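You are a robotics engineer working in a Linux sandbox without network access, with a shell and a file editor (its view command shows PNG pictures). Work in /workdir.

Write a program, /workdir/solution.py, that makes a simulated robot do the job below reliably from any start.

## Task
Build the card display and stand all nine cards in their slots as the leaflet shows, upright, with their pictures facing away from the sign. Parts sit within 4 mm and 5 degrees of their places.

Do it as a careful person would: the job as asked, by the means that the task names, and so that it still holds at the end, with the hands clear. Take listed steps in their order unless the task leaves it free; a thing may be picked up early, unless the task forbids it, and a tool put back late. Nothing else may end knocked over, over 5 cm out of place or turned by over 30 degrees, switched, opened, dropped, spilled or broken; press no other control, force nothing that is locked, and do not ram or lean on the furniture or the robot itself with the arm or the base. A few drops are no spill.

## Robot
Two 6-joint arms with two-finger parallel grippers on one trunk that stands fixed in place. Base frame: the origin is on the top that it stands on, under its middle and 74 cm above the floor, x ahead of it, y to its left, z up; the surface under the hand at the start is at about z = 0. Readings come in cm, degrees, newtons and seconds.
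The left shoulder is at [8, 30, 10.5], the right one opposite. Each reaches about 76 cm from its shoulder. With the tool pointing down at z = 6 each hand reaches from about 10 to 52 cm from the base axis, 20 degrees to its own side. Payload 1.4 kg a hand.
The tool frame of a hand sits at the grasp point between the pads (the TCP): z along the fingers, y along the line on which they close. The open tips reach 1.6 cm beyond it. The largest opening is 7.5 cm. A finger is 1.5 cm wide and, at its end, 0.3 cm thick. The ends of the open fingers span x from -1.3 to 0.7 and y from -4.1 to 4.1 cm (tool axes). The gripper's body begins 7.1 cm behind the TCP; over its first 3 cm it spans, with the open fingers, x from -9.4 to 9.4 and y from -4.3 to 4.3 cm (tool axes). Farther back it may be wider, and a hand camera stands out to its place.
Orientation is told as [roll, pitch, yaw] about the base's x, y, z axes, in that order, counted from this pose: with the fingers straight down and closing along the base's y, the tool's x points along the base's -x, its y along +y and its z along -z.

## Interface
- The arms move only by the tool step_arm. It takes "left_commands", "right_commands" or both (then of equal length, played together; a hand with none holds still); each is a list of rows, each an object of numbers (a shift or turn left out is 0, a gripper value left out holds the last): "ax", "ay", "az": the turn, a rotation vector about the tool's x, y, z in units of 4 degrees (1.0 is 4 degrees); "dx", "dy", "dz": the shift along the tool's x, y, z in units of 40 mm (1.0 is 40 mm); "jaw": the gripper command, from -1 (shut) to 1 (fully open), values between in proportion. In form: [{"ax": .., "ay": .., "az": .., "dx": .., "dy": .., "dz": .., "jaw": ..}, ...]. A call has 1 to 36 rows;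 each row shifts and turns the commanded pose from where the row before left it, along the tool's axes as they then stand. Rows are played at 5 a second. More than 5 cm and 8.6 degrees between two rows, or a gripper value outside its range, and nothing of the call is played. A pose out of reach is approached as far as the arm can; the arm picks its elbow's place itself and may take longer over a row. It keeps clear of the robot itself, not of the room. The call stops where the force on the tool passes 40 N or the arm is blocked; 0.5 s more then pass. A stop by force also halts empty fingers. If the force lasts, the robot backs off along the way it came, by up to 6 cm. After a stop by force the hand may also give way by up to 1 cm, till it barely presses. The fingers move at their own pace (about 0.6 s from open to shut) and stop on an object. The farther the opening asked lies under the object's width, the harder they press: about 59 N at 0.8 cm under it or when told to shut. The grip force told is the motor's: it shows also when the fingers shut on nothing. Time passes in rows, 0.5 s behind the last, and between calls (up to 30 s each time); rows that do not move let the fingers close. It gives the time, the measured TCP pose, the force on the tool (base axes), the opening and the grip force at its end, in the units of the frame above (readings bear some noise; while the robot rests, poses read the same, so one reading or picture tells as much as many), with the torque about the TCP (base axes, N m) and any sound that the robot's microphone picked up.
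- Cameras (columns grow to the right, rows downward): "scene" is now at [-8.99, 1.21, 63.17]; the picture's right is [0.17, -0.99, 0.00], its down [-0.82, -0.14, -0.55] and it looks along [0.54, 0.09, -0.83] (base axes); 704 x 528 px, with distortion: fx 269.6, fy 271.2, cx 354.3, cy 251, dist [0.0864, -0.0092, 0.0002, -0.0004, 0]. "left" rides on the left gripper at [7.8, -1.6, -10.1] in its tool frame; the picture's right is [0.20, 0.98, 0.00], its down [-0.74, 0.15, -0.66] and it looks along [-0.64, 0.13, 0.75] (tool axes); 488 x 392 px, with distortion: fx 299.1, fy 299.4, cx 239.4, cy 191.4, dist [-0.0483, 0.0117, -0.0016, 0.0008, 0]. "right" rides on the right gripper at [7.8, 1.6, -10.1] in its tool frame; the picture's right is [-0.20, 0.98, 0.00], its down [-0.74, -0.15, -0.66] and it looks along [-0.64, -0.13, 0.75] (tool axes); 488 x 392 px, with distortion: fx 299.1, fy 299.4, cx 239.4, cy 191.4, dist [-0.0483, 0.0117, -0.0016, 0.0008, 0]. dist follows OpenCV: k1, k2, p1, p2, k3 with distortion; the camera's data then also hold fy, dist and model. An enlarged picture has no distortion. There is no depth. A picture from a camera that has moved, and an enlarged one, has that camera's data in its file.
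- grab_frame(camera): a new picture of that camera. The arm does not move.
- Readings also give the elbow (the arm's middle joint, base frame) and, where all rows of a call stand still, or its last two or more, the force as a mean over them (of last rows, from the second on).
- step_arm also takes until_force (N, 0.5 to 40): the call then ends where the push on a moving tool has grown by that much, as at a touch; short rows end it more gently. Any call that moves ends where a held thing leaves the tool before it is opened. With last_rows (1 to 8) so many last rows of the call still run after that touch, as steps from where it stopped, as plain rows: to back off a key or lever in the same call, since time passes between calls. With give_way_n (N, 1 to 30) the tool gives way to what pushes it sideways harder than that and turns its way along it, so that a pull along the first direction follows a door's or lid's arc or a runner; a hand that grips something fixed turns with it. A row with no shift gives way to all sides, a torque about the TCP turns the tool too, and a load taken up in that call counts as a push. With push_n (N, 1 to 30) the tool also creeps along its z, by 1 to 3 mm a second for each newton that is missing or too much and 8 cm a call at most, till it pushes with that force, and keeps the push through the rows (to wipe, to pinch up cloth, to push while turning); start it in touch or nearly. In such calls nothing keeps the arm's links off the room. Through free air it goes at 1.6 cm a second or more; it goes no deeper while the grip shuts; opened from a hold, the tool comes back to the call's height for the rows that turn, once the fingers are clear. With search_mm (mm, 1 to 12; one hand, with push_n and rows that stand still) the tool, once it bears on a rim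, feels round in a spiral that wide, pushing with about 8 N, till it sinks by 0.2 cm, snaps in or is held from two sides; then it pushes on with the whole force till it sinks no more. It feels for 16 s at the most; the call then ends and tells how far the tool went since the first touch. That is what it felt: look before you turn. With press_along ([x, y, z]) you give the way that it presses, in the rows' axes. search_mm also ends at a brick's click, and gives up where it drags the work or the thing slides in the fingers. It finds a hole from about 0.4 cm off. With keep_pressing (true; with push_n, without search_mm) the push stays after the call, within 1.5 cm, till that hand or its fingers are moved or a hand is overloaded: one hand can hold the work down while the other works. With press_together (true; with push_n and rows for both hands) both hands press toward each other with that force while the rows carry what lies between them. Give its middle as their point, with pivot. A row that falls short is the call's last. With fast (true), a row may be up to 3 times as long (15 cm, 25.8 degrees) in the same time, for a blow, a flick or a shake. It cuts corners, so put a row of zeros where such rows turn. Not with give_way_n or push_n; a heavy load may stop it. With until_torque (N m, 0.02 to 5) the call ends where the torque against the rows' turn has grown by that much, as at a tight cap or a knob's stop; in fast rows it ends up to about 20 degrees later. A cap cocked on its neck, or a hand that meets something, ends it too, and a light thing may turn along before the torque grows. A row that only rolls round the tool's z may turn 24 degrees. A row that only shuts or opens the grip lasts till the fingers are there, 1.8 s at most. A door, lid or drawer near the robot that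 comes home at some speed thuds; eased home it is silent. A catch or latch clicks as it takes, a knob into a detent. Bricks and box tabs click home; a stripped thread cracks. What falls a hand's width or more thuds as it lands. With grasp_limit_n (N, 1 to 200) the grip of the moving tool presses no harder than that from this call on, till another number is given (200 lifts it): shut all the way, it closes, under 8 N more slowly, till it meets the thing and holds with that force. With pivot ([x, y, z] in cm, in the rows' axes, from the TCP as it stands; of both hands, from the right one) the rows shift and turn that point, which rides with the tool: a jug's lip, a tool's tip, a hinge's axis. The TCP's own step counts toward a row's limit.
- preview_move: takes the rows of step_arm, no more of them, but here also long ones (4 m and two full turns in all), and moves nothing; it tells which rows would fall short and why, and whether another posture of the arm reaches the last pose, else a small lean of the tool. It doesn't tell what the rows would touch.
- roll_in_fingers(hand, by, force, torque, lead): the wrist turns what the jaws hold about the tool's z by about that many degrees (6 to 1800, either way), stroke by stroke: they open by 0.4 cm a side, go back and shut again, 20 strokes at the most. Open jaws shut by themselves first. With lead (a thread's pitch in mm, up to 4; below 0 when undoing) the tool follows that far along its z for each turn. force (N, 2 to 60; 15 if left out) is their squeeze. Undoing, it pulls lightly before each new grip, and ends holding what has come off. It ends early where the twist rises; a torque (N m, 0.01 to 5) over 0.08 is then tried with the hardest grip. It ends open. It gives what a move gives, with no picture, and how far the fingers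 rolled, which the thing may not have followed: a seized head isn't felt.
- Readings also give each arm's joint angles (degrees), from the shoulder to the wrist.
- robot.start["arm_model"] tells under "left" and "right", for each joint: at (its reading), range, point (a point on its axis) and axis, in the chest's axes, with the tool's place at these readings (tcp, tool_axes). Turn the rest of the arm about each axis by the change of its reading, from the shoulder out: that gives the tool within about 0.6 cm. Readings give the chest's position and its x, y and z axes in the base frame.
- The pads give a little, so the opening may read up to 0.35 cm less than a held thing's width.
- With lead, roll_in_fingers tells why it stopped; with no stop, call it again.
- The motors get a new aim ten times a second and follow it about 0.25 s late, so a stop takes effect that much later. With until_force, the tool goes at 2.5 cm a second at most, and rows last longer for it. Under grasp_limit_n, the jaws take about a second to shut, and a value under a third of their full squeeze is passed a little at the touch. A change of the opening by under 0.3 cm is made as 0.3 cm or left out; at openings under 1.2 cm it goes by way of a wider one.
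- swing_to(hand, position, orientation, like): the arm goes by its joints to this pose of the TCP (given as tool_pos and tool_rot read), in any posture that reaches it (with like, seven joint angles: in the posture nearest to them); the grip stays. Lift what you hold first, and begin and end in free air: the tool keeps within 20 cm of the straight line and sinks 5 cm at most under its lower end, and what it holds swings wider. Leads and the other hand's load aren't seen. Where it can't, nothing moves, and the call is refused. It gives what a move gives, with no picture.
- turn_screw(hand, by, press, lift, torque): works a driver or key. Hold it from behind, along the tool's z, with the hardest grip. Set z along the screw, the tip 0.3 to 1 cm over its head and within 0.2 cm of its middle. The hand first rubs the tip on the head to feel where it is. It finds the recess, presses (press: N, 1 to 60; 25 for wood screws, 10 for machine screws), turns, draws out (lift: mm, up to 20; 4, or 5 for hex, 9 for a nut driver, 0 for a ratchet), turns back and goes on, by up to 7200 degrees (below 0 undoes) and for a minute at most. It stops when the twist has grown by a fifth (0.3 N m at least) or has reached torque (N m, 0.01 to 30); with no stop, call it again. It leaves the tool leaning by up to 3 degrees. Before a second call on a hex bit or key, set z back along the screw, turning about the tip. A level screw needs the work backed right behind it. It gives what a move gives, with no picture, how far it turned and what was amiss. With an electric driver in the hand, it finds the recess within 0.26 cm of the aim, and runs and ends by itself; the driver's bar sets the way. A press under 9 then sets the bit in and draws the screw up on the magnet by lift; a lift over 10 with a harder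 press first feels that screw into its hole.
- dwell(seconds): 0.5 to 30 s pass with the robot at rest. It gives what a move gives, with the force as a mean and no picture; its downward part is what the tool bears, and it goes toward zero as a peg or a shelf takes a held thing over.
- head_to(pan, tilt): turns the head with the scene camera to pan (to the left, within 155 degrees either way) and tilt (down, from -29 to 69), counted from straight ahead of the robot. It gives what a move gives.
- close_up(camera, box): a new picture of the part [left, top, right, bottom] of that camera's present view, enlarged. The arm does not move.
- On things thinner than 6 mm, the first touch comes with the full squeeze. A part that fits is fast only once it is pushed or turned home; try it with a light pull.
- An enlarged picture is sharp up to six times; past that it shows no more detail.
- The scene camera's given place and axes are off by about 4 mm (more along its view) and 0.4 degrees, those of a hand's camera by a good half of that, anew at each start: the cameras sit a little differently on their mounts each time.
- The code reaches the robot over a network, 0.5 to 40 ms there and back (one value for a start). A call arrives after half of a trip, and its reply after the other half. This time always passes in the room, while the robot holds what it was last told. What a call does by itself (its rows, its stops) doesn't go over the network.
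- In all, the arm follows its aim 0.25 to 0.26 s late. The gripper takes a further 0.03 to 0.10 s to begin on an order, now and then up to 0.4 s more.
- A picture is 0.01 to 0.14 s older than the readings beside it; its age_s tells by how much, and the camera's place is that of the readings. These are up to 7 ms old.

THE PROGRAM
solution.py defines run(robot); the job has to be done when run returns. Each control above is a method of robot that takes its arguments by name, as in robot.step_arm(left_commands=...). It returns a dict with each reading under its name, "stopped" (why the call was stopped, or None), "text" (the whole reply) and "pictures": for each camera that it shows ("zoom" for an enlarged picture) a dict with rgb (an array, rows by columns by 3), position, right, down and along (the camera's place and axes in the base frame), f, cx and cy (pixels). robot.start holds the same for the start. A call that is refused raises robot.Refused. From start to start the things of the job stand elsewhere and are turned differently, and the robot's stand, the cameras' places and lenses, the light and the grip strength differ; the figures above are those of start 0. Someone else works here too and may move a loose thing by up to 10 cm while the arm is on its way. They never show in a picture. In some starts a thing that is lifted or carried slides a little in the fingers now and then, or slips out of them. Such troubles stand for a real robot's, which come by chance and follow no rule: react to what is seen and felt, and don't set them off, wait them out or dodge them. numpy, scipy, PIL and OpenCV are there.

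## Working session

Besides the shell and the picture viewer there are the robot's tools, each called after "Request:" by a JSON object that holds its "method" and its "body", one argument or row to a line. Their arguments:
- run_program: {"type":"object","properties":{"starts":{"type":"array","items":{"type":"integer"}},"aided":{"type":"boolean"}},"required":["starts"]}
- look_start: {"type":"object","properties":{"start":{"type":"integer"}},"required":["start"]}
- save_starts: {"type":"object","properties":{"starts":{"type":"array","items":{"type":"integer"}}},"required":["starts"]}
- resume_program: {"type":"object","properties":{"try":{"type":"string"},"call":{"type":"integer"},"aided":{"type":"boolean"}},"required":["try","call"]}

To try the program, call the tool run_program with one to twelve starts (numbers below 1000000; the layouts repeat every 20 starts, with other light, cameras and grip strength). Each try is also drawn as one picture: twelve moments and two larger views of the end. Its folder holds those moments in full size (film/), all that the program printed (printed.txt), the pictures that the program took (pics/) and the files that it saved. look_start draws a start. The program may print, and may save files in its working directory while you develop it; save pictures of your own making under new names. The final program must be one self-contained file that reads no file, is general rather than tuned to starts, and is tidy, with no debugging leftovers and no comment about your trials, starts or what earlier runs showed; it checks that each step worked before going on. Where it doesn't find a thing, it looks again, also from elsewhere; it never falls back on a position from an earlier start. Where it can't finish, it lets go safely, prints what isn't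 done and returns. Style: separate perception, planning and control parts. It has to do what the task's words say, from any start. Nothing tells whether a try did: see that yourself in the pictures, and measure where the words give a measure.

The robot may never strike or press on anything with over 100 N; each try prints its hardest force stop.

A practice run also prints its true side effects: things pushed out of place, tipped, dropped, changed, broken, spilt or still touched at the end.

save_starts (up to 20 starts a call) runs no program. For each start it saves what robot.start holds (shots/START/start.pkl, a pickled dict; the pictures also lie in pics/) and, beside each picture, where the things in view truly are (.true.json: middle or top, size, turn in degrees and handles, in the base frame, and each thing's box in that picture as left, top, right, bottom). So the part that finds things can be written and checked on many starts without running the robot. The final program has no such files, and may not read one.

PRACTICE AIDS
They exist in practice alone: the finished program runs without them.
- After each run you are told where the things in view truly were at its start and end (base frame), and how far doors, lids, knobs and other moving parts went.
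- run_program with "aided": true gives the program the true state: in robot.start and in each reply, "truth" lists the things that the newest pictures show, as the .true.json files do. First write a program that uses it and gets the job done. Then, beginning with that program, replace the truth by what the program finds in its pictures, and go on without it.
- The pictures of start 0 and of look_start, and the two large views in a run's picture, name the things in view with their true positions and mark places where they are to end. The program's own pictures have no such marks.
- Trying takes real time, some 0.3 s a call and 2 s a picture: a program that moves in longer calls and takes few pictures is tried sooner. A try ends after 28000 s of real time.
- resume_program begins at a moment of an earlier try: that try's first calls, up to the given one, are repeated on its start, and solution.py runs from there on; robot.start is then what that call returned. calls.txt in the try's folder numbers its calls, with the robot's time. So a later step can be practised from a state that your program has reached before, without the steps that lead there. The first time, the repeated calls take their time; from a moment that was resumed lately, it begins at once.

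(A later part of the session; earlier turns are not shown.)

```bash
cd /workdir; cat src/75_hands.py; cat dev/build.py dev/x_common.py dev/x_a.py dev/ed.py
```

```text
IN_HAND = np.array([0.7 * DEG, 2.0 * DEG, 0.7 * DEG, 0.25, 0.04, 0.25])      # doubts about a held part, in the tool's axes
SLIDING = np.array([0, 3.5 * DEG, 0, 0.4, 0, 0.4])                           # how it may slide between the pads
GRIP_LEEWAY = np.array([1.5 * DEG, 2 * DEG, 1.5 * DEG, 0.25, 0.15, 0.25])
WALL_LEEWAY = np.array([2 * DEG, 2 * DEG, 1.5 * DEG, 0.4, 0.08, 0.2])
SEATED = spread(1.0, 0.4, 0.06, 0.25)                                         # doubts about a part in its place
PUSH_DOWN = np.r_[0, 0, 0, -Z]
SOFT_GRIP, FULL_GRIP = 2, 200
PUSH_OPENING, PAST_UPRIGHT = 1.0, 0.12      # a card that is pushed this far past its slot's middle stays up
PUSH_POINTS = np.outer((-0.4, 1.5), Z)      # from where to where along the tool a finger meets the card
GIVE = 25.0         # a pressing arm bends by a cm for so many newtons without its readings showing it


def around(point, size):
    return point + size * np.array(list(itertools.product((-1, 1), repeat=3)))


def grips_something(arm, width):
    """Whether the shut fingers are as far apart as a thing of this width leaves them."""
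    return max(width - 0.45, 0.07) < arm.opening < width + 0.25


class Hands:
    """Taking, handing over and putting in; each is checked, and raises Trouble if it did not work."""

    def __init__(self, bench):
        self.bench, self.world, self.driver = bench, bench.world, bench.driver

    def station(self, part, leg, where, depth):
        return Station(Room(self.world, leg.arm, [part], other_arm=False), part.shape, where, depth, leg.grips())

    def line_to(self, arm, tool, step=0.5):
        """Postures on the straight line from where the tool is to this pose."""
        goal = arm.solve(tool)
        start = arm.true_tool(arm.joints)
        shares = np.linspace(0, 1, 2 + int(np.linalg.norm(tool[:3, 3] - start[:3, 3]) / step))[1:, None]
        postures = arm.solve(pose(start[:3, 3] + shares * (tool - start)[:3, 3], shares * turn_of(tool @ inverse(start)))
                             @ shifted(start, -start[:3, 3]))
        if not arm.slack(postures).min() > 0:
            raise Trouble(f"the {arm.hand} arm cannot reach")
        return np.vstack([postures, goal])

    def approach(self, arm, thing, grip, way_out, opening, leeway, pause=0.0):
        """Bring the open fingers round a thing: look from a little way off, then go in straight."""
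        bench, planned = self.bench, thing.pose() @ grip
        way = straight_way(Room(self.world, arm, other_arm=False), planned, way_out, 4, 9, opening)
        bench.make_way(arm, way, opening)
        bench.go(arm, way[-1], opening)
        watched = bench.base if thing.parent is bench.base else thing
        bench.matches.pop(watched, None)
        bench.look(arm)
        if bench.matches.get(watched, 1) < SEEN and thing.parent is not bench.other(arm).tool:
            raise Astray(watched)
        observers = [each for each in [bench.other(arm)] if not each.held()]
        bench.measure(lambda: self.world.errors(thing, arm.tool, planned, 0.6 * leeway), self.world.family(thing),
                      [around(planned[:3, 3], 5)], observers, 2)
        tool = thing.pose() @ grip
        say('  approach',arm.hand,thing.name,'way',len(way),'moved',(inverse(planned)@tool)[:3,3],'match',bench.matches.get(thing))  # dbg
        if np.linalg.norm((tool - planned)[:3, 3]) > 2.0:
            raise Trouble(f"the {thing.name} has moved")
        self.driver.glide(arm, self.line_to(arm, shifted(tool, (len(way) - 1) * 0.45 * way_out), 1.0))
        self.driver.glide(arm, self.line_to(arm, shifted(tool, pause * way_out), 0.6))
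        if np.linalg.norm(arm.tool.pose()[:3, 3] - tool[:3, 3] - pause * way_out) > 1.0:
            self.withdraw(arm, way_out)
            raise Trouble(f"something is in the way at the {thing.name}")
        self.driver.settle(arm, shifted(tool, pause * way_out), shifted(tool, pause * way_out), leeway, 6)
        return tool

    def withdraw(self, arm, way_out, least=4.0, most=8.0):
        room = Room(self.world, arm)
        way = straight_way(room, arm.true_tool(arm.joints), way_out, least, most, arm.opening, arm.load())
        self.driver.glide(arm, way)

    def close(self, arm, width):
        self.driver.set_fingers(arm, 0.0, grasp_limit_n=FULL_GRIP)
        say('  closed',arm.opening,'of',width)  # dbg
        return grips_something(arm, width)

    def relax(self, arm):
        """Stop pressing, so that nothing springs when the fingers open."""
        self.driver.play(arm, [arm.joints + self.driver.lead(arm, arm.joints)] * 2)

    def grasp(self, part, leg, tool, way_out):
        """Close the fingers on a part. The pads bring it into their plane; within that it stays as it was."""
        arm = leg.arm
        tool = self.approach(arm, part, inverse(part.pose()) @ tool, way_out, finger_opening(leg.width), GRIP_LEEWAY)
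        off = inverse(arm.tool.pose()) @ tool
        if not self.close(arm, leg.width):
            self.driver.set_fingers(arm, finger_opening(leg.width))
            self.withdraw(arm, way_out)
            raise Astray(part)
        self.world.attach(part, arm.tool, pose(off[:3, 3] * (1, 0, 1), turn_of(off) * Y) @ inverse(leg.grip), np.zeros(6))
        self.world.loosen(part, IN_HAND, inverse(part.local))
        part.width = leg.width

    def sees_held(self, arm, least_looseness):
        """Look how the held part sits in the fingers. Tells whether it was seen there."""
        part, bench = arm.held(), self.bench
        if not grips_something(arm, part.width):
            raise Astray(part)
        for looseness in (least_looseness, 2.5 * least_looseness):
            self.world.loosen(part, looseness * SLIDING, inverse(part.local))
            bench.matches.pop(part, None)
            before = part.local  # dbg
            bench.look(arm)
            say('  in hand',part.name,bench.matches.get(part),(part.local@inverse(before))[:3,3],turn_of(part.local@inverse(before))/DEG)  # dbg
            if bench.matches.get(part, 1) > SEEN:
                return True
        return False

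    def inspect(self, arm):
        """Make sure how the held part sits in the fingers, if need be with the other hand's camera."""
        part = arm.held()
        if not self.sees_held(arm, 1.0):
            self.world.loosen(part, SLIPPED, inverse(part.local))
            self.bench.look_at(part, (20, 40))
            say('  other hand',self.bench.matches.get(part))  # dbg
            if self.bench.matches.get(part, 0) < SEEN:
                raise Astray(part)

    def take(self, part, leg):
        arm, depth = leg.arm, part.depth
        station = self.station(part, leg, part.pose(), depth)
        part.homes.append((part.pose(), depth))
        self.grasp(part, leg, station.tools[0], station.exits[0])
        self.withdraw(arm, Z, depth + MOUTH_GAP, 8.0)
        self.inspect(arm)

    def check_grip(self, arm):
        """If the held part has slipped out of the fingers, search for it."""
        part = arm.held()
        if part and not self.close(arm, part.width):
            self.world.detach(part)
            part.known = False
            self.withdraw(arm, Z, 0.0, 6.0)
            self.bench.find(part)

    def put_down(self, arm):
        """Lay the held part on a free spot of the table."""
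        part, posture = arm.held(), resting_posture(Room(self.world, arm), self.bench.random)
        if posture is None:
            raise Trouble(f"there is no room to put down the {part.name}")
        self.bench.go(arm, posture)
        self.lower(arm, 0.5, 1.0)
        self.world.detach(part)
        self.driver.set_fingers(arm, finger_opening(part.width))
        self.withdraw(arm, -arm.tool.pose()[:3, 2])

    def hand_over(self, giver, leg):
        part, taker, bench = giver.held(), leg.arm, self.bench
        width = part.width
        bench.go(giver, giver.solve(leg.meeting @ inverse(part.local)))
        self.inspect(giver)
        tool = part.pose() @ leg.grip
        self.grasp(part, leg, tool, -tool[:3, 2])
        self.driver.set_fingers(giver, finger_opening(width))
        self.withdraw(giver, -giver.tool.pose()[:3, 2], 5.0, 9.0)
        self.inspect(taker)
        bench.park(giver)

    def put_in(self, arm, place):
        """Line the held part up over its place, lower it in, press it home and let go."""
        part, bench = arm.held(), self.bench
        goal = aim_for(place, bench.base)
        station = self.station(part, Leg.of(arm), goal, place.depth)
        if not np.isfinite(station.merits[0]):
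            raise Trouble(f"the {place.name} cannot be reached with this grip")
        self.world.relabel(part, inverse(station.tools[0] @ part.local) @ goal)
        part.homes.append((goal, place.depth))
        over = place.depth + MOUTH_GAP
        way = straight_way(Room(self.world, arm, other_arm=False), self.tool_over(arm, place, over), Z, 0, 3,
                           part.width, arm.load())
        bench.make_way(arm, way)
        bench.go(arm, way[-1])
        bench.matches.pop(bench.base, None)
        self.inspect(arm)
        if bench.matches.get(bench.base, 1) < SEEN:
            bench.confirm(bench.base)
        try:
            self.feel_in(arm, place)
        except Trouble:
            self.withdraw(arm, Z, place.depth + 1, place.depth + 4)
            raise
        self.let_go(arm, place, station.exits[0])

    def let_go(self, arm, place, way_out):
        """Leave the held part in its place. The grip is eased and opens by stages, so that the part gets no flick."""
        part, base = arm.held(), self.bench.base
        if part is self.bench.sign:
            self.centre(arm, place)
        self.driver.set_fingers(arm, 0.0, grasp_limit_n=SOFT_GRIP)
        say('  let go',*off_of(self,part,place))  # dbg
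        place.part, part.depth = part, place.depth
        self.world.attach(part, base, inverse(base.pose()) @ aim_for(place, base), SEATED)
        for opening in (part.width + 0.2, part.width + 0.5, finger_opening(part.width)):
            self.driver.set_fingers(arm, opening)
        self.withdraw(arm, way_out)

    def centre(self, arm, place):
        """Bring the held sign right over the sockets; posts that are left leaning may stay so."""
        base = self.bench.base
        for support in place.supports:
            self.world.attach(support.part, base, support.local, SEATED)
        tool = self.tool_over(arm, place, self.heights(arm.held(), place).mean())
        self.driver.settle(arm, tool, aim_for(place, base), 0.6 * place.tolerances, 6)

    def reseat(self, part, leg, place, where):
        """Grip a part that sits badly in its place, as if it stood at this pose; press it home and let go."""
        arm = leg.arm
        station = self.station(part, leg, where, place.depth)
        self.grasp(part, leg, station.tools[0], station.exits[0])
        self.world.relabel(part, inverse(station.tools[0] @ inverse(leg.grip)) @ where)
        place.part = None
        if self.press_home(arm, place):
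            return self.let_go(arm, place, station.exits[0])
        self.withdraw(arm, Z, place.depth + 1, place.depth + 4)

    def straighten(self, card, leg, place):
        """Push the top of a leaning card with one finger, slowly, until the card stands upright on its own edge."""
        arm, driver, seat = leg.arm, self.driver, aim_for(place, self.bench.base)
        start, end = push_stroke(card, seat)
        way_in, way_out = (self.station(card, leg, where, place.depth).exits[0] for where in (start, end))
        self.approach(arm, card, inverse(card.pose()) @ start @ leg.grip, way_in, finger_opening(leg.width), GRIP_LEEWAY)
        driver.set_fingers(arm, PUSH_OPENING, grasp_limit_n=SOFT_GRIP)
        seat, way = aim_for(place, self.bench.base), -np.sign((inverse(seat) @ start)[1, 3]) * Y
        goal = PAST_UPRIGHT + (arm.opening - CARD_THICKNESS) / 2
        aim = goal - 0.3 - (transform(leg.grip, PUSH_POINTS) @ way).max()
        driver.glide(arm, self.line_to(arm, seat @ pose(aim * way) @ leg.grip, 0.15))
        for _ in range(8):
            left = goal - (transform(inverse(seat) @ arm.tool.pose(), PUSH_POINTS) @ way).max()
            say('   push',way[1],'left %.2f aim %.2f z %.2f'%(left,aim-goal,(inverse(seat)@arm.tool.pose()@inverse(leg.grip))[2,3]),arm.opening)  # dbg
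            if left < 0:
                break
            aim += np.clip(left + 0.04, 0.08, 0.15)
            driver.glide(arm, arm.solve(seat @ pose(aim * way) @ leg.grip)[None])
        self.world.attach(card, self.bench.base, inverse(self.bench.base.pose()) @ seat, SEATED)
        driver.set_fingers(arm, PUSH_OPENING + 0.6)
        driver.glide(arm, self.line_to(arm, seat @ pose(0.15 * way) @ leg.grip, 0.15))
        driver.set_fingers(arm, finger_opening(leg.width))
        self.withdraw(arm, way_out)

    def tool_over(self, arm, place, height, aside=np.zeros(3)):
        return aim_for(place, self.bench.base) @ flat_poses(aside, height) @ inverse(arm.held().local)

    def aside(self, arm, place, read):
        """The held part's x, y and yaw from its place when the tool's pose reads so."""
        return flat_row(inverse(aim_for(place, self.bench.base)) @ arm.true_tool(arm.posture(read)) @ arm.held().local)

    def heights(self, part, place):
        """How far each end of a part is above its seat."""
        return transform(inverse(aim_for(place, self.bench.base)) @ part.pose(), place.ends)[:, 2]

    def measure_against(self, arm, place, tolerances, fresh=False):
        """Look until it is known to within these tolerances how the held part stands to its place."""
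        part, bench = arm.held(), self.bench
        mouth = aim_for(place, bench.base) @ pose(place.depth * Z)
        supports = [support.part if support else bench.base for support in place.supports]

        def errors():
            return np.vstack([self.world.errors(part, bench.base, mouth, tolerances)[:3]]
                             + [self.world.errors(part, support, mouth @ pose(end), tolerances)[3:] / np.sqrt(2)
                                for end, support in zip(place.ends, supports)])

        ends = transform(mouth, place.ends)
        details = [np.vstack([around(end, 2.5) for end in ends] + [around(mouth[:3, 3] + 5 * Z, 2.5)])]
        details += [around(end, 3.0) for end in ends if np.linalg.norm(place.ends[0]) > 5]
        bench.measure(errors, [part] + self.world.family(bench.base), details, [bench.other(arm)], fresh=fresh)

    def feel_in(self, arm, place):
        """Set the part down on its mouth, here and there, until it goes in."""
        over, misses, drift = place.depth + MOUTH_GAP, [], np.zeros(3)
        for attempt in range(12):
            self.driver.glide(arm, self.line_to(arm, self.tool_over(arm, place, over), 0.4))
            if attempt % 3 == 0:
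                if attempt:
                    self.sees_held(arm, 0.5)
                    self.world.loosen(self.bench.base, 0.1 * NUDGED)
                self.measure_against(arm, place, 0.3 * place.tolerances, fresh=attempt > 0)
            aim = next_aim([self.aside(arm, place, read)[:2] for read in misses], place.tolerances[3:5])
            mouth = aim_for(place, self.bench.base) @ pose(place.depth * Z)
            settled = self.driver.settle(arm, self.tool_over(arm, place, over, np.r_[aim, 0] - drift), mouth, 0.45 * place.tolerances)
            start = self.aside(arm, place, arm.read)
            say('  lined up',place.name,attempt,settled,'aim',aim,*off_of(self,arm.held(),place))  # dbg
            if not self.sink(arm, place, 4.0):
                drift += (self.aside(arm, place, arm.read) - start - drift) / min(attempt + 1.3, 2.5)
                misses.append(arm.read)
            elif self.press_home(arm, place):
                return
            self.relax(arm)
        raise Trouble(f"the {place.name} does not go in")

    def lower(self, arm, way, force):
        """Straight down by this much, and then press with this force."""
        tools = shifted(arm.true_tool(arm.joints), np.outer(np.linspace(0, way, 2 + int(way / 0.2))[1:], -Z))
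        postures = arm.solve(tools)
        self.driver.glide(arm, np.vstack([postures, postures[-1:]]), force * PUSH_DOWN)

    def sink(self, arm, place, force):
        """Lower the part bit by bit while it follows, pressing with this force at most. Tells whether it has entered."""
        part, way, push = arm.held(), MOUTH_GAP + 0.15, 0.0
        for _ in range(14):
            before = self.heights(part, place).mean()
            self.lower(arm, way, push)
            height = self.heights(part, place).mean()
            say('   sink',push,*off_of(self,part,place),self.heights(part,place))  # dbg
            if before - height > 0.15 + push / GIVE:
                way, push = np.clip(height + 0.2, 0.3, 0.6), 0.0
            elif not push:
                way, push = 0.1, force
            else:
                break
        return self.heights(part, place).max() < place.depth - place.grab

    def press_home(self, arm, place):
        """Press the part down, ever harder until a picture shows that it is home or that it has missed its place."""
        part = arm.held()
        for force in (0.0, 10.0, 18.0):
            if force:
                self.sink(arm, place, force)
            self.relax(arm)
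            self.world.loosen(self.bench.base, 0.05 * NUDGED)
            self.sees_held(arm, 0.3)
            self.measure_against(arm, place, np.array([1, 1, 1, 1, 1, 0.12]))
            heights = self.heights(part, place)
            say('   seen',*off_of(self,part,place),heights)  # dbg
            if heights.min() < 0.18 and heights.mean() < 0.27:
                return True
            if heights.max() > place.depth - 0.3:
                break
        return False

    def rake(self, arm, part, way, lies):
        """Swing a shelf closer with the fingertips behind it, and see where it has gone."""
        start = part.local  # dbg
        tool = self.approach(arm, part, inverse(part.pose()) @ way[0], Z, 0.0, GRIP_LEEWAY)
        way = tool @ inverse(way[0]) @ way
        self.driver.glide(arm, arm.solve(np.concatenate([way, way[-3:-2]])), PUSH_DOWN)
        self.withdraw(arm, Z, 3.0)
        part.local = lies[-1]
        self.bench.confirm(part, lies[:-3:5], spread(0, 3.0, 0.8, 0))
        say('  raked',flat_row(start)/[1,1,DEG],flat_row(part.local)/[1,1,DEG],flat_row(lies[-1])/[1,1,DEG])  # dbg

    def push_leaflet(self, arm, way, pushed):
        """Push the leaflet with the fingertips to this pose, and see where it has gone."""
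        bench, driver = self.bench, self.driver
        way_in = straight_way(Room(self.world, arm, other_arm=False), way[0], Z, 4, 9, 0.0)
        bench.make_way(arm, way_in, 0.0)
        bench.go(arm, way_in[-1], 0.0)
        driver.glide(arm, way_in[::-1])
        bench.leaflet.homes.append((bench.leaflet.pose(), 0.0))
        bench.leaflet.local = pushed
        driver.drag(arm, way, np.eye(4))
        driver.glide(arm, arm.solve(way[-3:3:-1]))
        self.withdraw(arm, Z)
        bench.measure_leaflet()

    def slide_base(self, arm, grip, way):
        """Pinch a wall of the base and drag it along the way, pressing as hard as its friction asks."""
        base, driver = self.bench.base, self.driver
        tool = self.approach(arm, base, grip, Z, WALL_OPENING, WALL_LEEWAY, WALL_DEPTH + 0.4)
        self.lower(arm, WALL_DEPTH + 0.4, 0.0)
        say('  wall',(inverse(tool)@arm.tool.pose())[:3,3])  # dbg
        if (arm.tool.pose() - tool)[2, 3] < 0.4 and self.close(arm, WALL_WIDTH):
            grip = inverse(base.pose()) @ arm.tool.pose()
            self.bench.make_way(arm, arm.solve(way @ grip), WALL_OPENING)
            driver.drag(arm, np.concatenate([way, way[-1:]]) @ grip, inverse(grip))
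            self.relax(arm)
            self.relax(arm)
            base.local = flat_poses(flat_row(arm.tool.pose() @ inverse(grip)))
            self.world.doubt(base, spread(0.03, 3.0, 0.7, 0.03))
            for tray in self.bench.fixtures[1:3]:
                if footprint_gaps(way, base.shape, [tray]).min() < 2.0:
                    self.world.loosen(tray, spread(0, 1.5, 0.5, 0))
        driver.set_fingers(arm, WALL_OPENING)
        self.withdraw(arm, Z)
import glob,sys,re
final=sys.argv[1:2]==['final']
files=sorted(glob.glob('/workdir/src/[0-9]*.py'))+([] if final else ['/workdir/dev/'+f for f in sys.argv[1:]])
text=''.join(open(f).read() for f in files)
if final: text=''.join(l for l in text.splitlines(True) if not l.rstrip().endswith('# dbg'))
open('/workdir/solution.py','w').write(text)
compile(text,'solution.py','exec')


import pickle, time, os, sys
np.set_printoptions(precision=2, suppress=True, linewidth=220)
_log=open('log.txt','w',buffering=1) if os.path.basename(os.path.dirname(os.getcwd()))=='runs' else sys.stdout
def say(*a): print(*a,file=_log)
def overlay(world,view,things=None,s=1.5):
    im=cv2.resize(np.clip(view.rgb[:,:,::-1],0,255).astype(np.uint8),None,fx=s,fy=s,interpolation=cv2.INTER_CUBIC)
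    things=things or world.things()
    if not things: return im
    sm=Samples(world,view,things,4.0)
    if len(sm.rows)==0: return im
    off,st=sm.candidates(2.0);f=(st*(np.abs(off)<1)).max(1)
    for p,k,w in zip(sm.pixels,f,sm.weight):
        cv2.circle(im,tuple(np.rint(((p+.5)*s-.5)*8).astype(int)),6,(0,255,0) if k>.4 else (0,255,255) if k>.2 else (255,0,255) if w>.4 else (255,160,0),-1,cv2.LINE_AA,3)
    return im
def state_of(b):
    w=b.world
    return dict(frames=[(f.name,w.frames.index(f.parent) if f.parent else None,f.local.copy(),f.known) for f in w.frames],cov=w.covariance.copy(),depths=[f.depth for f in w.frames],widths=[f.width for f in w.frames],homes=[list(f.homes) for f in w.frames],places=[w.frames.index(p.part) if p.part else None for p in b.job.places] if hasattr(b,'job') else [],sags={h:(b.driver.sags[a].samples,b.driver.sags[a].weights) for h,a in w.arms.items()},
                arms={h:(a.read.copy(),a.opening,a.balance.copy(),b.driver.commands[a].copy(),a.given_camera) for h,a in w.arms.items()})
def set_state(b,s):
    w=b.world
    for f,(n,p,l,k) in zip(w.frames,s['frames']): f.name,f.parent,f.local,f.known=n,(None if p is None else w.frames[p]),l,k
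    w.covariance=s['cov'].copy()
    for f,d in zip(w.frames,s.get('depths',[])): f.depth=d
    for f,d in zip(w.frames,s.get('widths',[])): f.width=d
    for f,d in zip(w.frames,s.get('homes',[])): f.homes=d
    if hasattr(b,'job'):
        for p,k in zip(b.job.places,s.get('places',[])): p.part=None if k is None else w.frames[k]
    for h,v in s.get('sags',{}).items(): g=b.driver.sags[w.arms[h]]; g.samples,g.weights=v
    for h,a in w.arms.items(): a.read,a.opening,a.balance,b.driver.commands[a],a.given_camera=s['arms'][h]
class Counted:
    def __init__(s,robot): s._r,s.n,s.start,s.Refused=robot,0,robot.start,robot.Refused
    def __getattr__(s,name):
        def call(**k):
            r=getattr(s._r,name)(**k); s.n+=1; return r
        return call
_look=Bench.look
def look(self,arm,*a,**k):
    os.makedirs('looks',exist_ok=True)
    pic=self.driver.picture; keep={}
    def picture(*a,**k):
        p=pic(*a,**k); keep['p']=p; keep['s']=state_of(self); return p
    self.driver.picture=picture
    r=_look(self,arm,*a,**k); self.driver.picture=pic
    n=self.driver.robot.n
    p=dict(keep['p']); p['rgb']=cv2.imencode('.png',p['rgb'])[1]
    s1=state_of(self); s1['cov']=None; keep['s']['cov']=keep['s']['cov'].astype(np.float32)
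    pickle.dump((arm.hand,keep['s'],s1,p),open('looks/%03d.pkl'%n,'wb'))
    say('  [%d] look'%n,arm.hand,'z%.1f'%(r[0].focal[0]/arm.lens.focal[0]),' '.join('%s %d/%.2f%s'%(g.name,f.total,f.overall,'' if f.good else 'X') for g,f in r[1].items() if f.total>5))
    return r
Bench.look=look
def checkpoint(b,name):
    b.driver.set_fingers(b.right,None)
    pickle.dump((b.driver.robot.n,state_of(b)),open('cp_%s.pkl'%name,'wb')); say('checkpoint',name,b.driver.robot.n)
def begin(robot,resume=None):
    robot=Counted(robot)
    if resume:
        run,name=resume
        robot.start=pickle.load(open(f'/workdir/runs/{run}/start.pkl','rb'))
    pickle.dump(robot.start,open('start.pkl','wb'))
    b=Bench(robot); b.job=Job(b)
    if resume:
        robot.n,s=pickle.load(open(f'/workdir/runs/{run}/cp_{name}.pkl','rb')); set_state(b,s)
    return b
def report(b):
    say([(g.name,g.local[:2,3],round(yaw_of(g.local)/DEG,1)) for g in b.fixtures])
    for a in b.world.arms.values(): say(a.hand,a.zeros.local,a.mount.local[:3,3]-a.chain.foot,turn_of(a.mount.local)/DEG,(inverse(a.given_camera)@a.camera.local)[:3,3],np.sqrt(np.diag(b.world.covariance))[a.camera.unknowns][3:])
def off_of(h,part,place):
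    o=inverse(aim_for(place,h.bench.base))@part.pose(); return o[:3,3],np.round(turn_of(o)/DEG,1)
def which(robot,pattern):
    """(run, checkpoint) whose saved readings match robot.start."""
    import glob
    q=np.r_[robot.start['right_tool_pos'],robot.start['left_tool_pos']]; best=(1e9,None)
    for f in glob.glob('/workdir/runs/%s/cp_*.pkl'%pattern):
        run=f.split('/')[-2]; s=pickle.load(open(f,'rb'))[1]
        if s['arms']['left'][0].shape!=(4,4): continue
        e=np.abs(q-np.concatenate([s['arms'][h][0][:3,3] for h in ('right','left')])).max()-1e-5*int(run[:3])
        best=min(best,(e,(run,os.path.basename(f)[3:-4])))
    say('resume',best); return best[1]
def _after(cls,name):
    f=getattr(cls,name)
    def g(self,*a,**k):
        say('>',name,'t=%.0f'%time.process_time()); r=f(self,*a,**k); b=self.bench
        if isinstance(b.driver.robot,Counted): checkpoint(b,'%s%d'%(name,b.driver.robot.n+1))
        return r
    setattr(cls,name,g)
for _c,_n in ((Hands,'take'),(Hands,'hand_over'),(Job,'fill'),(Job,'mend'),(Job,'set_base'),(Job,'get_to_know')): _after(_c,_n)
_play=Driver.play; PLAYS=[]
def play(self,arm,commands,*a,**k):
    q0,c0=arm.joints.copy(),self.commands[arm].copy()
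    try: return _play(self,arm,commands,*a,**k)
    finally:
        if isinstance(self.robot,Counted):
            h=arm.held(); f=sys._getframe(1)
            pickle.dump(dict(n=self.robot.n,hand=arm.hand,by=f.f_code.co_name+'<'+f.f_back.f_code.co_name,q0=q0,c0=c0,q=arm.joints.copy(),c=np.array(commands)[-8:],held=h and h.name,sag=self.sags[arm].at(arm.joints),lead=self.lead(arm,arm.joints),force=LAST.get(arm.hand+'_contact_force'),torque=LAST.get(arm.hand+'_torque'),ja=LAST.get(arm.hand+'_joint angles'),text=LAST.get('text')),open('plays.pkl','ab'))
Driver.play=play
_note=Driver.note; LAST={}
def note(self,reply): LAST.update({k:v for k,v in reply.items() if k!='pictures'}); return _note(self,reply)
Driver.note=note


def judge(b,j):
    """aided runs only: the true offsets at the end"""
    r=b.driver.robot; seen={}
    def take(reply):
        t=reply.get('truth',[]); t=t.get('things',[]) if isinstance(t,dict) else t
        for x in t: seen[(x['name'],tuple(x['centre']))]=x
    take(r.grab_frame(camera='scene'))
    for place in (j.places[-1],j.places[-2],j.places[0]):
        if place.part:
            try: b.look_at(place.part,(16,24))
            except Trouble: pass
            for arm in b.world.arms.values(): take(r.close_up(camera=arm.hand,box=Sight(arm,transform(place.part.pose(),place.part.shape.skin)).box or [100,80,380,300]))
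    base=[x for x in seen.values() if x['name']=='display base'][-1]
    yaw=yaw_of(b.base.pose())
    if abs(yaw/DEG-base['yaw'])>0.8: yaw=base['yaw']*DEG
    B=pose((*base['centre'][:2],0),yaw*Z); out=[]
    for p in j.places:
        key=p.kind.split()[0]; mid={'side':5.7,'shelf':.8,'post':10,'sign':2.25}.get(p.kind,4.25)
        c=[x for x in seen.values() if key in x['name'].split()[0 if 'card' in p.kind else -1]]
        if not c: out.append(p.name+' ?'); continue
        offs=[transform(inverse(B@p.local@pose(mid*Z)),np.array([x['centre']]))[0] for x in c]; k=int(np.argmin(np.linalg.norm(offs,axis=1)))
        dy=(c[k]['yaw']-yaw/DEG+180)%360-180; dy=0 if p.kind=='post' else (dy+90)%180-90 if p.kind=='shelf' else dy
        say('truth',p.name,offs[k],'yaw %.0f'%dy,'tilt',c[k]['tilt'])
        if np.linalg.norm(offs[k])>0.3 or abs(dy)>3 or c[k]['tilt']>3: out.append('%s %.2f/%d/%.0f'%(p.name,np.linalg.norm(offs[k]),c[k]['tilt'],dy))
    print('truth:',out)


def run(robot):
    import traceback
    aided='truth' in robot.start
    b=begin(robot,which(robot,'[0-9]*') if robot.start['clock']>0 else None); j=b.job
    try: j.do()
    except Exception: say(traceback.format_exc()); print(traceback.format_exc()[-300:])
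    j.finish()
    u=j.undone(); say('cpu',time.process_time(),'undone',u); print('undone',len(u),u[:1])
    if aided:
        try: judge(b,j)
        except Exception: print(traceback.format_exc()[-300:])
        j.finish()
import glob
def sub(name,a,b,n=1):
    f=glob.glob('/workdir/src/%s*'%name)[0] if name[0].isdigit() else name
    s=open(f).read(); assert a in s,(f,a); open(f,'w').write(s.replace(a,b) if n==0 else s.replace(a,b,n))
def between(name,a,b,new):
    """replace from the start of a up to (not including) b; b=None -> end of file"""
    f=glob.glob('/workdir/src/%s*'%name)[0] if name[0].isdigit() else name
    s=open(f).read(); i=s.index(a); j=len(s) if b is None else s.index(b,i+1); open(f,'w').write(s[:i]+new+s[j:])
```

```bash
cd /workdir; cat src/60_control.py; sed -n 1,290p src/50_planning.py
```

```text
# ======================================================================================
# Control
# ======================================================================================

STIFFNESS = np.array([80, 80, 80, 10, 10, 10]) * DEG           # N m for each degree that a joint is held back
STICTION = np.array([0.3, 0.7, 0.45, 0.5, 0.45, 0.42])         # how far a command leads when a joint breaks away
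JOINT_LAG = np.array([0.155, 0.5, 0.33, 0.22, 0.235, 0.21])    # how far friction holds a moving joint back
JOINT_SCATTER = np.array([0.1, 0.2, 0.15, 0.17, 0.17, 0.17])   # how exactly a joint can be set
JOINT_SETS = np.array(list(itertools.product((0, 1), repeat=6)), bool)
ROW_SHIFT, ROW_TURN, MOST_ROWS = 4.0, 4 * DEG, 36
NO_WRENCH = np.zeros(6)


class Trouble(Exception):
    """A step did not work."""


class Stopped(Trouble):
    """The robot ended a move early."""


class Astray(Trouble):
    """A thing is not where it was thought to be."""

    def __init__(self, thing):
        super().__init__(f"the {thing.name} is not where it should be")
        self.thing = thing


class Sag:
    """Learns how far an arm's joints come to rest from their commands, friction aside."""

    def __init__(self):
        self.samples, self.weights = np.zeros((0, 3, 6)), np.zeros((0, 6))

    def kinship(self, postures):
        squares = np.sum((postures[..., None, :] - self.samples[:, 0]) ** 2, -1)
        return 0.1 * np.exp(-squares / 10000) + 0.01 * np.exp(-squares / 200)

    def note(self, posture, miss, moved):
        self.samples = np.concatenate([self.samples[-150:], [[posture, miss, np.where(moved, 0.2, 3.0) ** 2]]])
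        postures, misses, variances = self.samples.transpose(1, 0, 2)
        kinship = self.kinship(postures)
        self.weights = np.transpose([np.linalg.solve(kinship + np.diag(variance), miss)
                                     for variance, miss in zip(variances.T, misses.T)])

    def at(self, postures):
        return self.kinship(postures) @ self.weights


class Driver:
    """Sends the arms through postures, and keeps the world's model up with the readings."""

    def __init__(self, robot, world):
        self.robot, self.world = robot, world
        self.commands = {arm: arm.read for arm in world.arms.values()}
        self.sags = {arm: Sag() for arm in world.arms.values()}
        self.habits = {arm: np.eye(4) for arm in world.arms.values()}      # what else it takes to arrive, hereabouts

    def call(self, control, **arguments):
        try:
            return getattr(self.robot, control)(**arguments)
        except self.robot.Refused as refusal:
            raise Trouble(f"{control} was refused: {refusal}") from refusal

    def note(self, reply):
        for hand, arm in self.world.arms.items():
            arm.moved_to(read_pose(reply[hand + "_tool_pos"], reply[hand + "_tool_rot"]))
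            arm.opening = max(reply[hand + "_width"], 0.0)
        return reply

    def wait(self, seconds):
        self.note(self.call("dwell", seconds=seconds))

    def picture(self, arm, box=None):
        """A picture, taken when the arm is at rest where it was last read."""
        for _ in range(4):
            if box is None:
                picture = self.call("grab_frame", camera=arm.hand)["pictures"][arm.hand]
            else:
                picture = self.call("close_up", camera=arm.hand, box=box)["pictures"]["zoom"]
            shift, turn = size_of(inverse(arm.read @ arm.given_camera) @ camera_pose(picture))
            if shift < 0.35 and turn < 0.4 * DEG:
                break
            say('!! not at rest',shift,turn/DEG)  # dbg
            self.wait(1.0)
        return picture

    def lead(self, arm, postures, wrench=NO_WRENCH):
        """How far commands have to lead for the tool to bear its load, and to press with this torque and force."""
        wrench, part = np.broadcast_to(wrench, np.shape(postures)), arm.held()
        if part:
            lever = arm.chain.tool(postures)[..., :3, :3] @ transform(part.local, part.shape.middle[None])[0] / 100
            wrench = wrench + part.shape.weight * np.concatenate([np.cross(lever, Z), 0 * lever + Z], -1)
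        torques = np.einsum("...ij,...i->...j", arm.chain.rates(postures), wrench * [1, 1, 1, 0.01, 0.01, 0.01]) / DEG
        return self.sags[arm].at(postures) + torques / STIFFNESS

    def play(self, arm, commands, opening=None, **options):
        """One row for each of these joint commands, or more where a step is too long for a row."""
        chain = arm.chain
        path = [chain.solve(self.commands[arm])]
        for command in np.clip(chain.solve(arm.reading(np.array(commands)) @ self.habits[arm]), chain.low, chain.high):
            shift, turn = size_of(inverse(chain.tool(path[-1])) @ chain.tool(command))
            length = max(shift / 4.6, turn / (8.2 * DEG))
            path += list(line(path[-1], command, 2 if length < 1 else 3 + int(length))[1:])
        for first in range(1, len(path), MOST_ROWS):
            self.send(arm, chain.tool(np.array(path[first:first + MOST_ROWS])), opening, **options)

    def send(self, arm, tools, opening, **options):
        steps = inverse(np.concatenate([[self.commands[arm]], tools[:-1]])) @ tools
        rows = [dict(zip(("dx", "dy", "dz", "ax", "ay", "az"), map(float, row)))
                for row in np.c_[steps[:, :3, 3] / ROW_SHIFT, turn_of(steps) / ROW_TURN]]
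        if opening is not None:
            rows[0]["jaw"] = float(np.clip(2 * opening / OPEN - 1, -1, 1))
        reply = self.note(self.call("step_arm", **{arm.hand + "_commands": rows}, **options))
        reason = reply["stopped"] or ("a row was out of reach" if "out of reach" in reply["text"] else None)
        if reason: say('!! stopped',arm.joints,[l for l in reply['text'].split('\n') if 'out of reach' in l])  # dbg
        self.commands[arm] = arm.read if reason else tools[-1]
        if reason:
            raise Stopped(f"the {arm.hand} arm was stopped: {reason}")

    def anchor(self, arm):
        """In free air: name the pose outright, so that the rows that follow start from a known command."""
        tool = arm.read
        try:
            self.note(self.call("swing_to", hand=arm.hand, position=tool[:3, 3].tolist(),
                                orientation=pose_angles(tool).tolist()))
        except Trouble as trouble:
            say('!! anchor',trouble)  # dbg
            return
        self.commands[arm] = tool

    def set_fingers(self, arm, opening, **options):
        self.send(arm, self.commands[arm][None], opening, **options)

    def glide(self, arm, postures, wrench=NO_WRENCH, opening=None):
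        """Through postures that lie close together, one a row, leading each joint by its friction."""
        postures = np.asarray(postures)
        heading = np.clip(np.diff(np.vstack([arm.joints, postures]), axis=0) / 0.08, -1, 1)
        self.play(arm, postures + self.lead(arm, postures, wrench) + JOINT_LAG * heading, opening)

    def follow(self, arm, way, speed=1.0, opening=None):
        """Through free air along straight joint moves, slowing down at each corner."""
        postures, self.habits[arm] = [arm.joints], np.eye(4)
        for corner in way:
            start = postures[-1]
            tools = arm.chain.tool(line(start, corner, 21))
            shifts, turns = size_of(inverse(tools[:-1]) @ tools[1:])
            pace = max(shifts.max() / 3.0, turns.max() / (5.3 * DEG))
            share = np.linspace(0, 1, 3 + int(20 * pace / speed))[1:, None]
            postures += list(start + (corner - start) * share * share * (3 - 2 * share))
        postures, last_leg = np.array(postures[1:] + 2 * postures[-1:]), postures[-1] - start
        heading = np.clip(np.diff(np.vstack([arm.joints, postures]), axis=0) / 0.08, -1, 1)
        heading[-3:] = np.clip(last_leg, -1, 1)
        self.play(arm, postures + self.lead(arm, postures) + JOINT_LAG * heading, opening)
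        miss = postures[-1] - arm.joints
        shift, turn = size_of(inverse(arm.chain.tool(arm.joints)) @ arm.chain.tool(postures[-1]))
        if shift > 1.8 or turn > 3.5 * DEG:
            say('!! miss',miss,arm.joints,shift,turn/DEG)  # dbg
            raise Stopped(f"the {arm.hand} arm did not arrive")
        self.sags[arm].note(arm.joints, self.sags[arm].at(arm.joints) + np.clip(miss, -0.7, 0.7), np.abs(last_leg) > 2.0)
        self.make_up_for(arm, miss, 0.0)

    def make_up_for(self, arm, miss, share):
        """Add a miss to the commands from now on, but only this share of what friction may account for."""
        by_friction = np.clip(miss, -0.6, 0.6)
        here, there = arm.chain.tool(arm.joints + np.outer((0, 1), share * by_friction + 0.8 * (miss - by_friction)))
        self.habits[arm] = self.habits[arm] @ inverse(here) @ there

    def drag(self, arm, tools, middle):
        """Move something over the table through these tool poses, pressing ever harder while its middle lags."""
        wrench, opening = np.array([0, 0, 0, 0, 0, 1.0]), arm.opening
        for goal in tools:
            for _ in range(5):
                self.glide(arm, [arm.solve(goal)], wrench)
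                tool, rates = arm.tool.pose(), arm.chain.rates(arm.joints)[2:5]
                lag = np.r_[turn_of(goal @ inverse(tool))[2], (goal - tool)[:2, 3]]
                wrench[2:5] += 0.7 * np.linalg.solve(rates / STIFFNESS @ rates.T * (1, 0.01, 0.01) / DEG, lag)
                wrench[2:5] /= max(1.0, abs(wrench[2]) / 1.8, np.linalg.norm(wrench[3:5]) / 16)
                off = np.linalg.norm(((goal - tool) @ middle)[:2, 3]) + 12 * abs(lag[0])
                say('   drag',flat_row(tool@middle)/[1,1,DEG],flat_row(goal@middle)/[1,1,DEG],wrench[2:5],'z %.2f'%(tool-goal)[2,3],arm.opening)  # dbg
                if off < 1.0:
                    break
            if off > 3.0 or arm.opening < opening - 0.9:
                return

    def settle(self, arm, tool, frame, tolerances, tries=10):
        """Nudge the joints until a frame that rides with the tool is as near its goal as the tolerances ask."""
        goal = arm.solve(tool)
        to_frame = adjoint(inverse(shifted(frame, -tool[:3, 3])))
        rates = to_frame @ arm.chain.rates(goal) / tolerances[:, None]
        for _ in range(tries):
            miss = rates @ (goal - arm.joints)
            if miss @ miss < 1:
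                return True
            steps = [np.linalg.solve((rates * chosen).T @ (rates * chosen) + np.eye(6), (rates * chosen).T @ miss)
                     for chosen in JOINT_SETS[1:]]
            costs = [np.sum((miss - rates @ step) ** 2) + 0.5 * np.sum((rates * chosen * JOINT_SCATTER) ** 2)
                     for step, chosen in zip(steps, JOINT_SETS[1:])]
            step, chosen = steps[np.argmin(costs)], JOINT_SETS[1 + np.argmin(costs)]
            target = arm.joints + step
            rest = target + self.lead(arm, target)
            self.play(arm, [rest + 1.3 * STICTION * np.sign(step) * chosen, rest, rest])
            self.make_up_for(arm, target - arm.joints, 0.3)
        return False


# ======================================================================================
# Planning
# ======================================================================================

LEVERS = np.array([1.0, 1.0, 0.8, 0.5, 0.4, 0.3])     # about how many cm a degree of each joint sweeps
TRUNK = balls((0, 0, 0), (-4, 0, 60), 16, 5.5)
WIDE_GAP, NARROW_GAP, LEAST_GAP, LEAST_SLACK = 2.8, 1.3, 0.05, 1.5

# Gaps to the leaflet, and what they count as. It is known less exactly than the rest, so more room is
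# kept where there is some; where there is none, the room that the arms' models allow in excess is given up.
LEAFLET_GAPS = (-20.0, -0.5, 0.1, 0.9, 2.0, 3.5, 200.0), (-19.0, 0.03, 0.25, 0.55, 1.3, 2.8, 199.0)


class Room:
    """All that one arm has to keep clear of."""

    def __init__(self, world, arm, ignore=(), other_arm=True):
        self.arm = arm
        things = [thing for thing in world.things() if thing not in ignore and arm.tool not in thing.lineage()]
        self.poses, self.halves = world.boxes(things)
        self.of_leaflet = np.repeat([t.name == "leaflet" for t in things], [len(t.shape.boxes) for t in things]) > 0
        feet = [balls(each.chain.foot * (1, 1, 0.3), each.chain.foot, 2, 6.0) for each in world.arms.values()]
        self.rounds = np.vstack([TRUNK] + feet)
        for each in world.arms.values():
            if each is not arm and other_arm:
                self.add_arm(each, each.joints, each.opening)

    def add_arm(self, arm, joints, opening):
        centres, radii = arm.balls(joints, opening)
        count = sum(map(len, arm.links))
        keep = (np.arange(len(radii)) < count) | (np.arange(len(radii)) % 2 == 0)
        rows = np.concatenate([centres, np.broadcast_to(radii[:, None] + 1.2, centres.shape[:-1] + (1,))], -1)
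        self.rounds = np.vstack([self.rounds, rows[..., keep, :].reshape(-1, 4)])

    def distances(self, centres, radii, rounds=True):
        """How far each ball is from the nearest thing, or from the table top."""
        points = centres.reshape(-1, 3).astype(np.float32)
        result, to_leaflet = points[:, 2].copy(), np.zeros(len(points), np.float32)
        to_box = inverse(self.poses).astype(np.float32)
        turns, shifts = to_box[:, :3, :3].transpose(2, 1, 0).reshape(3, -1), to_box[:, :3, 3].T.ravel()
        halves, middles = self.halves.T.ravel().astype(np.float32), self.rounds[:, :3].T.astype(np.float32)
        for first in range(0, len(points), 2000):
            some, nearest = points[first:first + 2000], result[first:first + 2000]
            beyond = np.maximum(np.abs(some @ turns + shifts) - halves, 0).reshape(len(some), 3, -1)
            squares = np.einsum("nik,nik->nk", beyond, beyond)
            to_leaflet[first:first + 2000] = np.sqrt(squares[:, self.of_leaflet].min(1, initial=1e4))
            squares[:, self.of_leaflet] = 1e4
            np.minimum(nearest, np.sqrt(squares.min(1, initial=1e4)), out=nearest)
            if rounds:
                squares = (some * some).sum(1)[:, None] - 2 * some @ middles + (middles * middles).sum(0)
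                np.minimum(nearest, (np.sqrt(np.abs(squares)) - self.rounds[:, 3].astype(np.float32)).min(1), out=nearest)
        gaps, leaflet_gaps = (each.reshape(centres.shape[:-1]) - radii for each in (result, to_leaflet))
        return np.minimum(gaps, np.interp(leaflet_gaps, *LEAFLET_GAPS))

    def gaps(self, joints, opening, load=None):
        """The arm's least distance from everything in each posture, with the part that it carries."""
        if not len(joints):
            return np.zeros(0)
        centres, radii = self.arm.balls(joints, opening)
        upper = len(self.arm.links[0])
        hand = sum(map(len, self.arm.links[:3]))
        radii = radii + np.where(np.arange(len(radii)) < hand, 0.6, 0.0)
        if load is not None:
            centres = np.concatenate([centres, transform(self.arm.true_tool(joints), load)], -2)
            radii = np.r_[radii, np.full(len(load), 0.15)]
        folded = np.linalg.norm(centres[:, hand:, None] - centres[:, None, :upper], axis=-1).min(-1)
        return np.minimum.reduce([self.distances(centres[:, upper:], radii[upper:]).min(-1),
                                  self.distances(centres[:, :upper], radii[:upper], rounds=False).min(-1),
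                                  (folded - radii[hand:] - radii[0]).min(-1)])


def close_to_home(arm, postures):
    """Walls are not modelled, so the hand goes no farther out than the work itself makes it."""
    tools = arm.true_tool(postures)
    return np.linalg.norm(tools[..., :2, 3] - arm.chain.foot[:2], axis=-1) < 56


def joint_line(a, b, step):
    return line(a, b, 2 + int(np.linalg.norm((b - a) * LEVERS) / step))


class Router:
    """Finds a way through the room from one posture to another."""

    def __init__(self, room, opening, gap, random):
        self.room, self.opening, self.gap, self.random, self.load = room, opening, gap, random, room.arm.load()

    def reach(self, a, b):
        """The last free posture on the line from a to b. The gap asked for narrows towards the way's ends."""
        postures = joint_line(a, b, 1.2)
        from_ends = np.linalg.norm((postures[:, None] - self.ends) * LEVERS, axis=-1)
        wanted = np.minimum(np.interp(from_ends, (10, 16), (0.75, self.gap)), self.end_gaps - 0.1 + 0.12 * from_ends).min(1)
        for first in range(1, len(postures), 12):
            some = slice(first, first + 12)
            fine = ((self.room.gaps(postures[some], self.opening, self.load) > wanted[some])
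                    & (self.room.arm.slack(postures[some]) > self.least_slack))
            if not fine.all():
                return postures[max(first + fine.argmin() - 2, 0)]
        return b

    def free(self, a, b):
        return self.reach(a, b) is b

    def route(self, start, goal, tries):
        self.set_ends(start, goal)
        if self.free(start, goal):
            return [start, goal]
        out, back = self.escape(start), self.escape(goal)
        way = self.connect(out[-1], back[-1], tries)
        return way and out[:-1] + way + back[-2::-1]

    def set_ends(self, start, goal):
        self.ends = np.array([start, goal])
        self.end_gaps = self.room.gaps(self.ends, self.opening, self.load)
        self.least_slack = min(self.room.arm.slack(self.ends).min() - 1, 0.0)

    def escape(self, posture):
        """Moves out of a tight place, each to where there is the most room: short ones, or long ones in the pads' plane."""
        way, arm, random = [posture], self.room.arm, self.random
        shares = np.arange(1, 13)[:, None, None] / 12
        for _ in range(6):
            gap = self.room.gaps(way[-1][None], self.opening, self.load)[0]
            if gap > self.gap:
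                break
            steps = unit(random.standard_normal((80, 6))) / LEVERS * random.uniform(1, 4, (80, 1))
            slides = pose(shares * random.normal(0, 7, (200, 3)) * (1, 0, 1), shares * random.normal(0, 0.2, (200, 1)) * Y)
            moves = np.concatenate([way[-1] + shares * steps, arm.solve(arm.true_tool(way[-1]) @ slides)], 1)
            moves = moves[:, (arm.slack(moves).min(0) > min(arm.slack(way[-1]) - 0.5, 1.0))
                          & (np.abs(moves[-1] - way[-1]).max(1) < 50)]
            for index in (11, 5, 2, 8, 0, 1, 3, 4, 6, 7, 9, 10):
                least = gap + 0.03 if index == 11 else min(gap - 0.05, 0.75)
                moves = moves[:, self.room.gaps(moves[index], self.opening, self.load) > least]
            if moves.size:
                lengths = np.linalg.norm((moves[-1] - way[-1]) * LEVERS, axis=1)
                best = np.argmax(np.minimum(self.room.gaps(moves[-1], self.opening, self.load), self.gap + 1.2) - 0.02 * lengths)
                way += list(moves[3::4, best] if lengths[best] > 4 else moves[-1:, best])
        return way

    def connect(self, start, goal, tries):
        self.set_ends(start, goal)
        if self.free(start, goal):
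            return [start, goal]
        trees, arm = [[(start, None)], [(goal, None)]], self.room.arm
        for attempt in range(tries):
            grown, other = trees[attempt % 2], trees[1 - attempt % 2]
            middle = grown[self.random.integers(len(grown))][0] if attempt % 4 < 2 else (start + goal) / 2
            scatter = self.random.uniform(5, 20 + attempt / 15) * self.random.standard_normal(6) / np.sqrt(LEVERS)
            aim = np.clip(middle + scatter - np.abs(scatter[1]) * np.eye(6)[1], TRUE_LOW + 5, TRUE_HIGH - 5)
            if arm.slack(aim) > 0 and close_to_home(arm, aim):
                reached = self.grow(grown, aim)
                if reached is not None and self.grow(other, reached) is reached:
                    halves = [self.branch(tree) for tree in trees]
                    return self.shortened(halves[0][::-1] + halves[1][1:])
        return None

    def grow(self, tree, aim):
        nearest = np.linalg.norm((np.array([posture for posture, _ in tree]) - aim) * LEVERS, axis=1).argmin()
        reached = self.reach(tree[nearest][0], aim)
        if reached is not aim and np.linalg.norm((reached - tree[nearest][0]) * LEVERS) < 2:
            return None
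        tree.append((reached, nearest))
        return reached

    @staticmethod
    def branch(tree):
        postures, index = [], len(tree) - 1
        while index is not None:
            posture, index = tree[index]
            postures.append(posture)
        return postures

    def shortened(self, way):
        for _ in range(3):
            index = 1
            while index < len(way) - 1:
                before, corner, after = way[index - 1:index + 2]
                if self.free(before, after):
                    del way[index]
                    continue
                pulled = corner + self.random.uniform(0.2, 0.6, 6) * ((before + after) / 2 - corner)
                if self.free(before, pulled) and self.free(pulled, after):
                    way[index] = pulled
                index += 1
        return way


FINGER_ROOM = 2.0          # how much wider than a part the fingers open
PAD_POINTS = np.array([(x, 0, z) for x in (-0.5, 0.4) for z in (1.3, 0.7, 0.0, -0.7)])
MOUTH_GAP = 0.45           # how far over its mouth a part is aimed before it goes in
TILTS = np.array([0, -7, 7, -14, 14]) * DEG       # a part that lies loose rolls into line with the pads


def finger_opening(width):
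    return min(width + FINGER_ROOM, OPEN)


def box_distances(points, poses, halves):
    """How far each point is from the nearest of these boxes."""
    local = np.einsum("kij,...j->...ki", inverse(poses)[:, :3, :3], points) + inverse(poses)[:, :3, 3]
    return np.linalg.norm(np.maximum(np.abs(local) - halves, 0), axis=-1).min(-1)


class Grips:
    """Ways for one arm to hold a part: tool poses in the part's frame, widths, and how good each is."""

    def __init__(self, poses, widths, merits):
        self.poses, self.widths, self.merits = poses, widths, merits

    @classmethod
    def of(cls, arm, shape, poses, widths, least_overlap):
        """Those whose pads lie well on the part while the gripper's body keeps off it."""
        body = arm.links[-1]
        gaps = (box_distances(transform(poses, body[:, :3]), shape.boxes, shape.halves) - body[:, 3]).min(1)
        overlap = (box_distances(transform(poses, PAD_POINTS), shape.boxes, shape.halves) < 0.02).mean(1)
        twist = shape.weight * np.linalg.norm(np.cross(poses[:, :3, 3] - shape.middle, poses[:, :3, 1]), axis=1) / 100
        return cls(poses, widths, -0.6 * (1 - overlap) - (twist / 0.14) ** 2)[(gaps > 0.7) & (overlap > least_overlap)]

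    def __len__(self):
        return len(self.poses)

    def __add__(self, other):
        return Grips(np.r_[self.poses, other.poses], np.r_[self.widths, other.widths], np.r_[self.merits, other.merits])

    def __getitem__(self, index):
        return Grips(self.poses[index], self.widths[index], self.merits[index])


class Station:
    """Each grip's worth where a part is taken or left, with the tool's pose and its way off with open fingers."""

    def __init__(self, room, shape, where, depth, grips):
        arm, count = room.arm, len(grips)
        tilts = TILTS if depth == 0 else TILTS[:1]
        rolled = pose(shape.middle, np.outer(tilts, shape.long_axis)) @ pose(-shape.middle)
        turns = (rolled[:, None] @ shape.turns).reshape(-1, 4, 4)
        tools = (where @ turns[:, None] @ grips.poses).reshape(-1, 4, 4)
        widths, rise = np.tile(grips.widths, len(turns)), (depth + MOUTH_GAP) * Z
        slack = np.minimum(*(arm.slack(arm.solve(each)) for each in (tools, shifted(tools, rise))))
        ranks = np.argsort(np.argsort(-np.minimum(slack, 30).reshape(-1, count), 0), 0).ravel()
        gaps, exits = np.full(len(tools), -9.0), np.zeros((len(tools), 3))
        for width in np.unique(widths):
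            chosen = np.flatnonzero((slack > LEAST_SLACK) & (ranks < 12) & (widths == width))
            gaps[chosen], exits[chosen] = self.clearances(room, tools[chosen], width, rise)
        merits = np.where(gaps > LEAST_GAP, -0.4 / np.maximum(gaps, 0.1) - 3.0 / np.clip(slack, 1, 15), -np.inf)
        merits -= np.repeat((tilts / TILTS.max()) ** 2, len(shape.turns) * count)
        best = merits.reshape(-1, count).argmax(0) * count + np.arange(count)
        self.merits, self.tools, self.exits = merits[best], tools[best], exits[best]

    @staticmethod
    def clearances(room, tools, width, rise):
        arm, opening = room.arm, finger_opening(width)
        gaps, exits = room.gaps(arm.solve(tools), opening), np.zeros((len(tools), 3))
        for share in (0.0, 0.5, 1.0):
            free = gaps > LEAST_GAP
            gaps[free] = np.minimum(gaps[free], room.gaps(arm.solve(shifted(tools[free], share * rise)), width))
        back, best = -tools[:, :3, 2], np.full(len(tools), -9.0)
        for way in (back, unit(back + Z), unit(back * (1, 1, 0.1)), unit(back * (1, 1, 0) + 3 * Z)):
            postures = [arm.solve(shifted(tools, length * way)) for length in (2, 4)]
            open_to_try = np.flatnonzero((gaps > LEAST_GAP) & (best < 0.8) & (arm.slack(postures[1]) > LEAST_SLACK))
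            rating = np.minimum(*(room.gaps(each[open_to_try], opening) for each in postures))
            better = rating > best[open_to_try] + 0.1
            exits[open_to_try[better]], best[open_to_try[better]] = way[open_to_try[better]], rating[better]
        return np.minimum(gaps, best + 0.1), exits


def straight_way(room, tool, direction, least, most, opening, load=None):
    """Postures along a straight line: this far at least, and on while there is room."""
    lengths = np.linspace(0, most, 2 + int(most / 0.5))
    postures = room.arm.solve(shifted(tool, np.outer(lengths, direction)))
    slack = room.arm.slack(postures)
    gaps = room.gaps(postures, opening, load)
    fine = (slack > 0.5) & ((lengths <= least + 0.01) | (gaps > np.minimum(np.maximum.accumulate(gaps), 1.0) - 0.05))
    return postures[:max(1, int(np.cumprod(fine).sum()))]


class GripperSpace:
    """How far each point near a gripper is from it, so that two grips on one part are quickly compared."""
    LOW, HIGH, CELL = np.array([-18.0, -10, -30]), np.array([16.0, 10, 8]), 0.5

    def __init__(self, arm, opening):
        wrist = balls((-4.4, 0, -20), (-4.4, 0, -24), 2, 6.0)
        self.balls = np.vstack([arm.links[-1], finger_balls(opening), wrist])
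        axes = [np.arange(low, high, self.CELL, dtype=np.float32) for low, high in zip(self.LOW, self.HIGH)]
        self.field = np.full([len(axis) for axis in axes], 9, np.float32)
        for *centre, radius in self.balls.astype(np.float32):
            x, y, z = np.ix_(*((axis - at) ** 2 for axis, at in zip(axes, centre)))
            np.minimum(self.field, np.sqrt(x + y + z) - radius, out=self.field)
```

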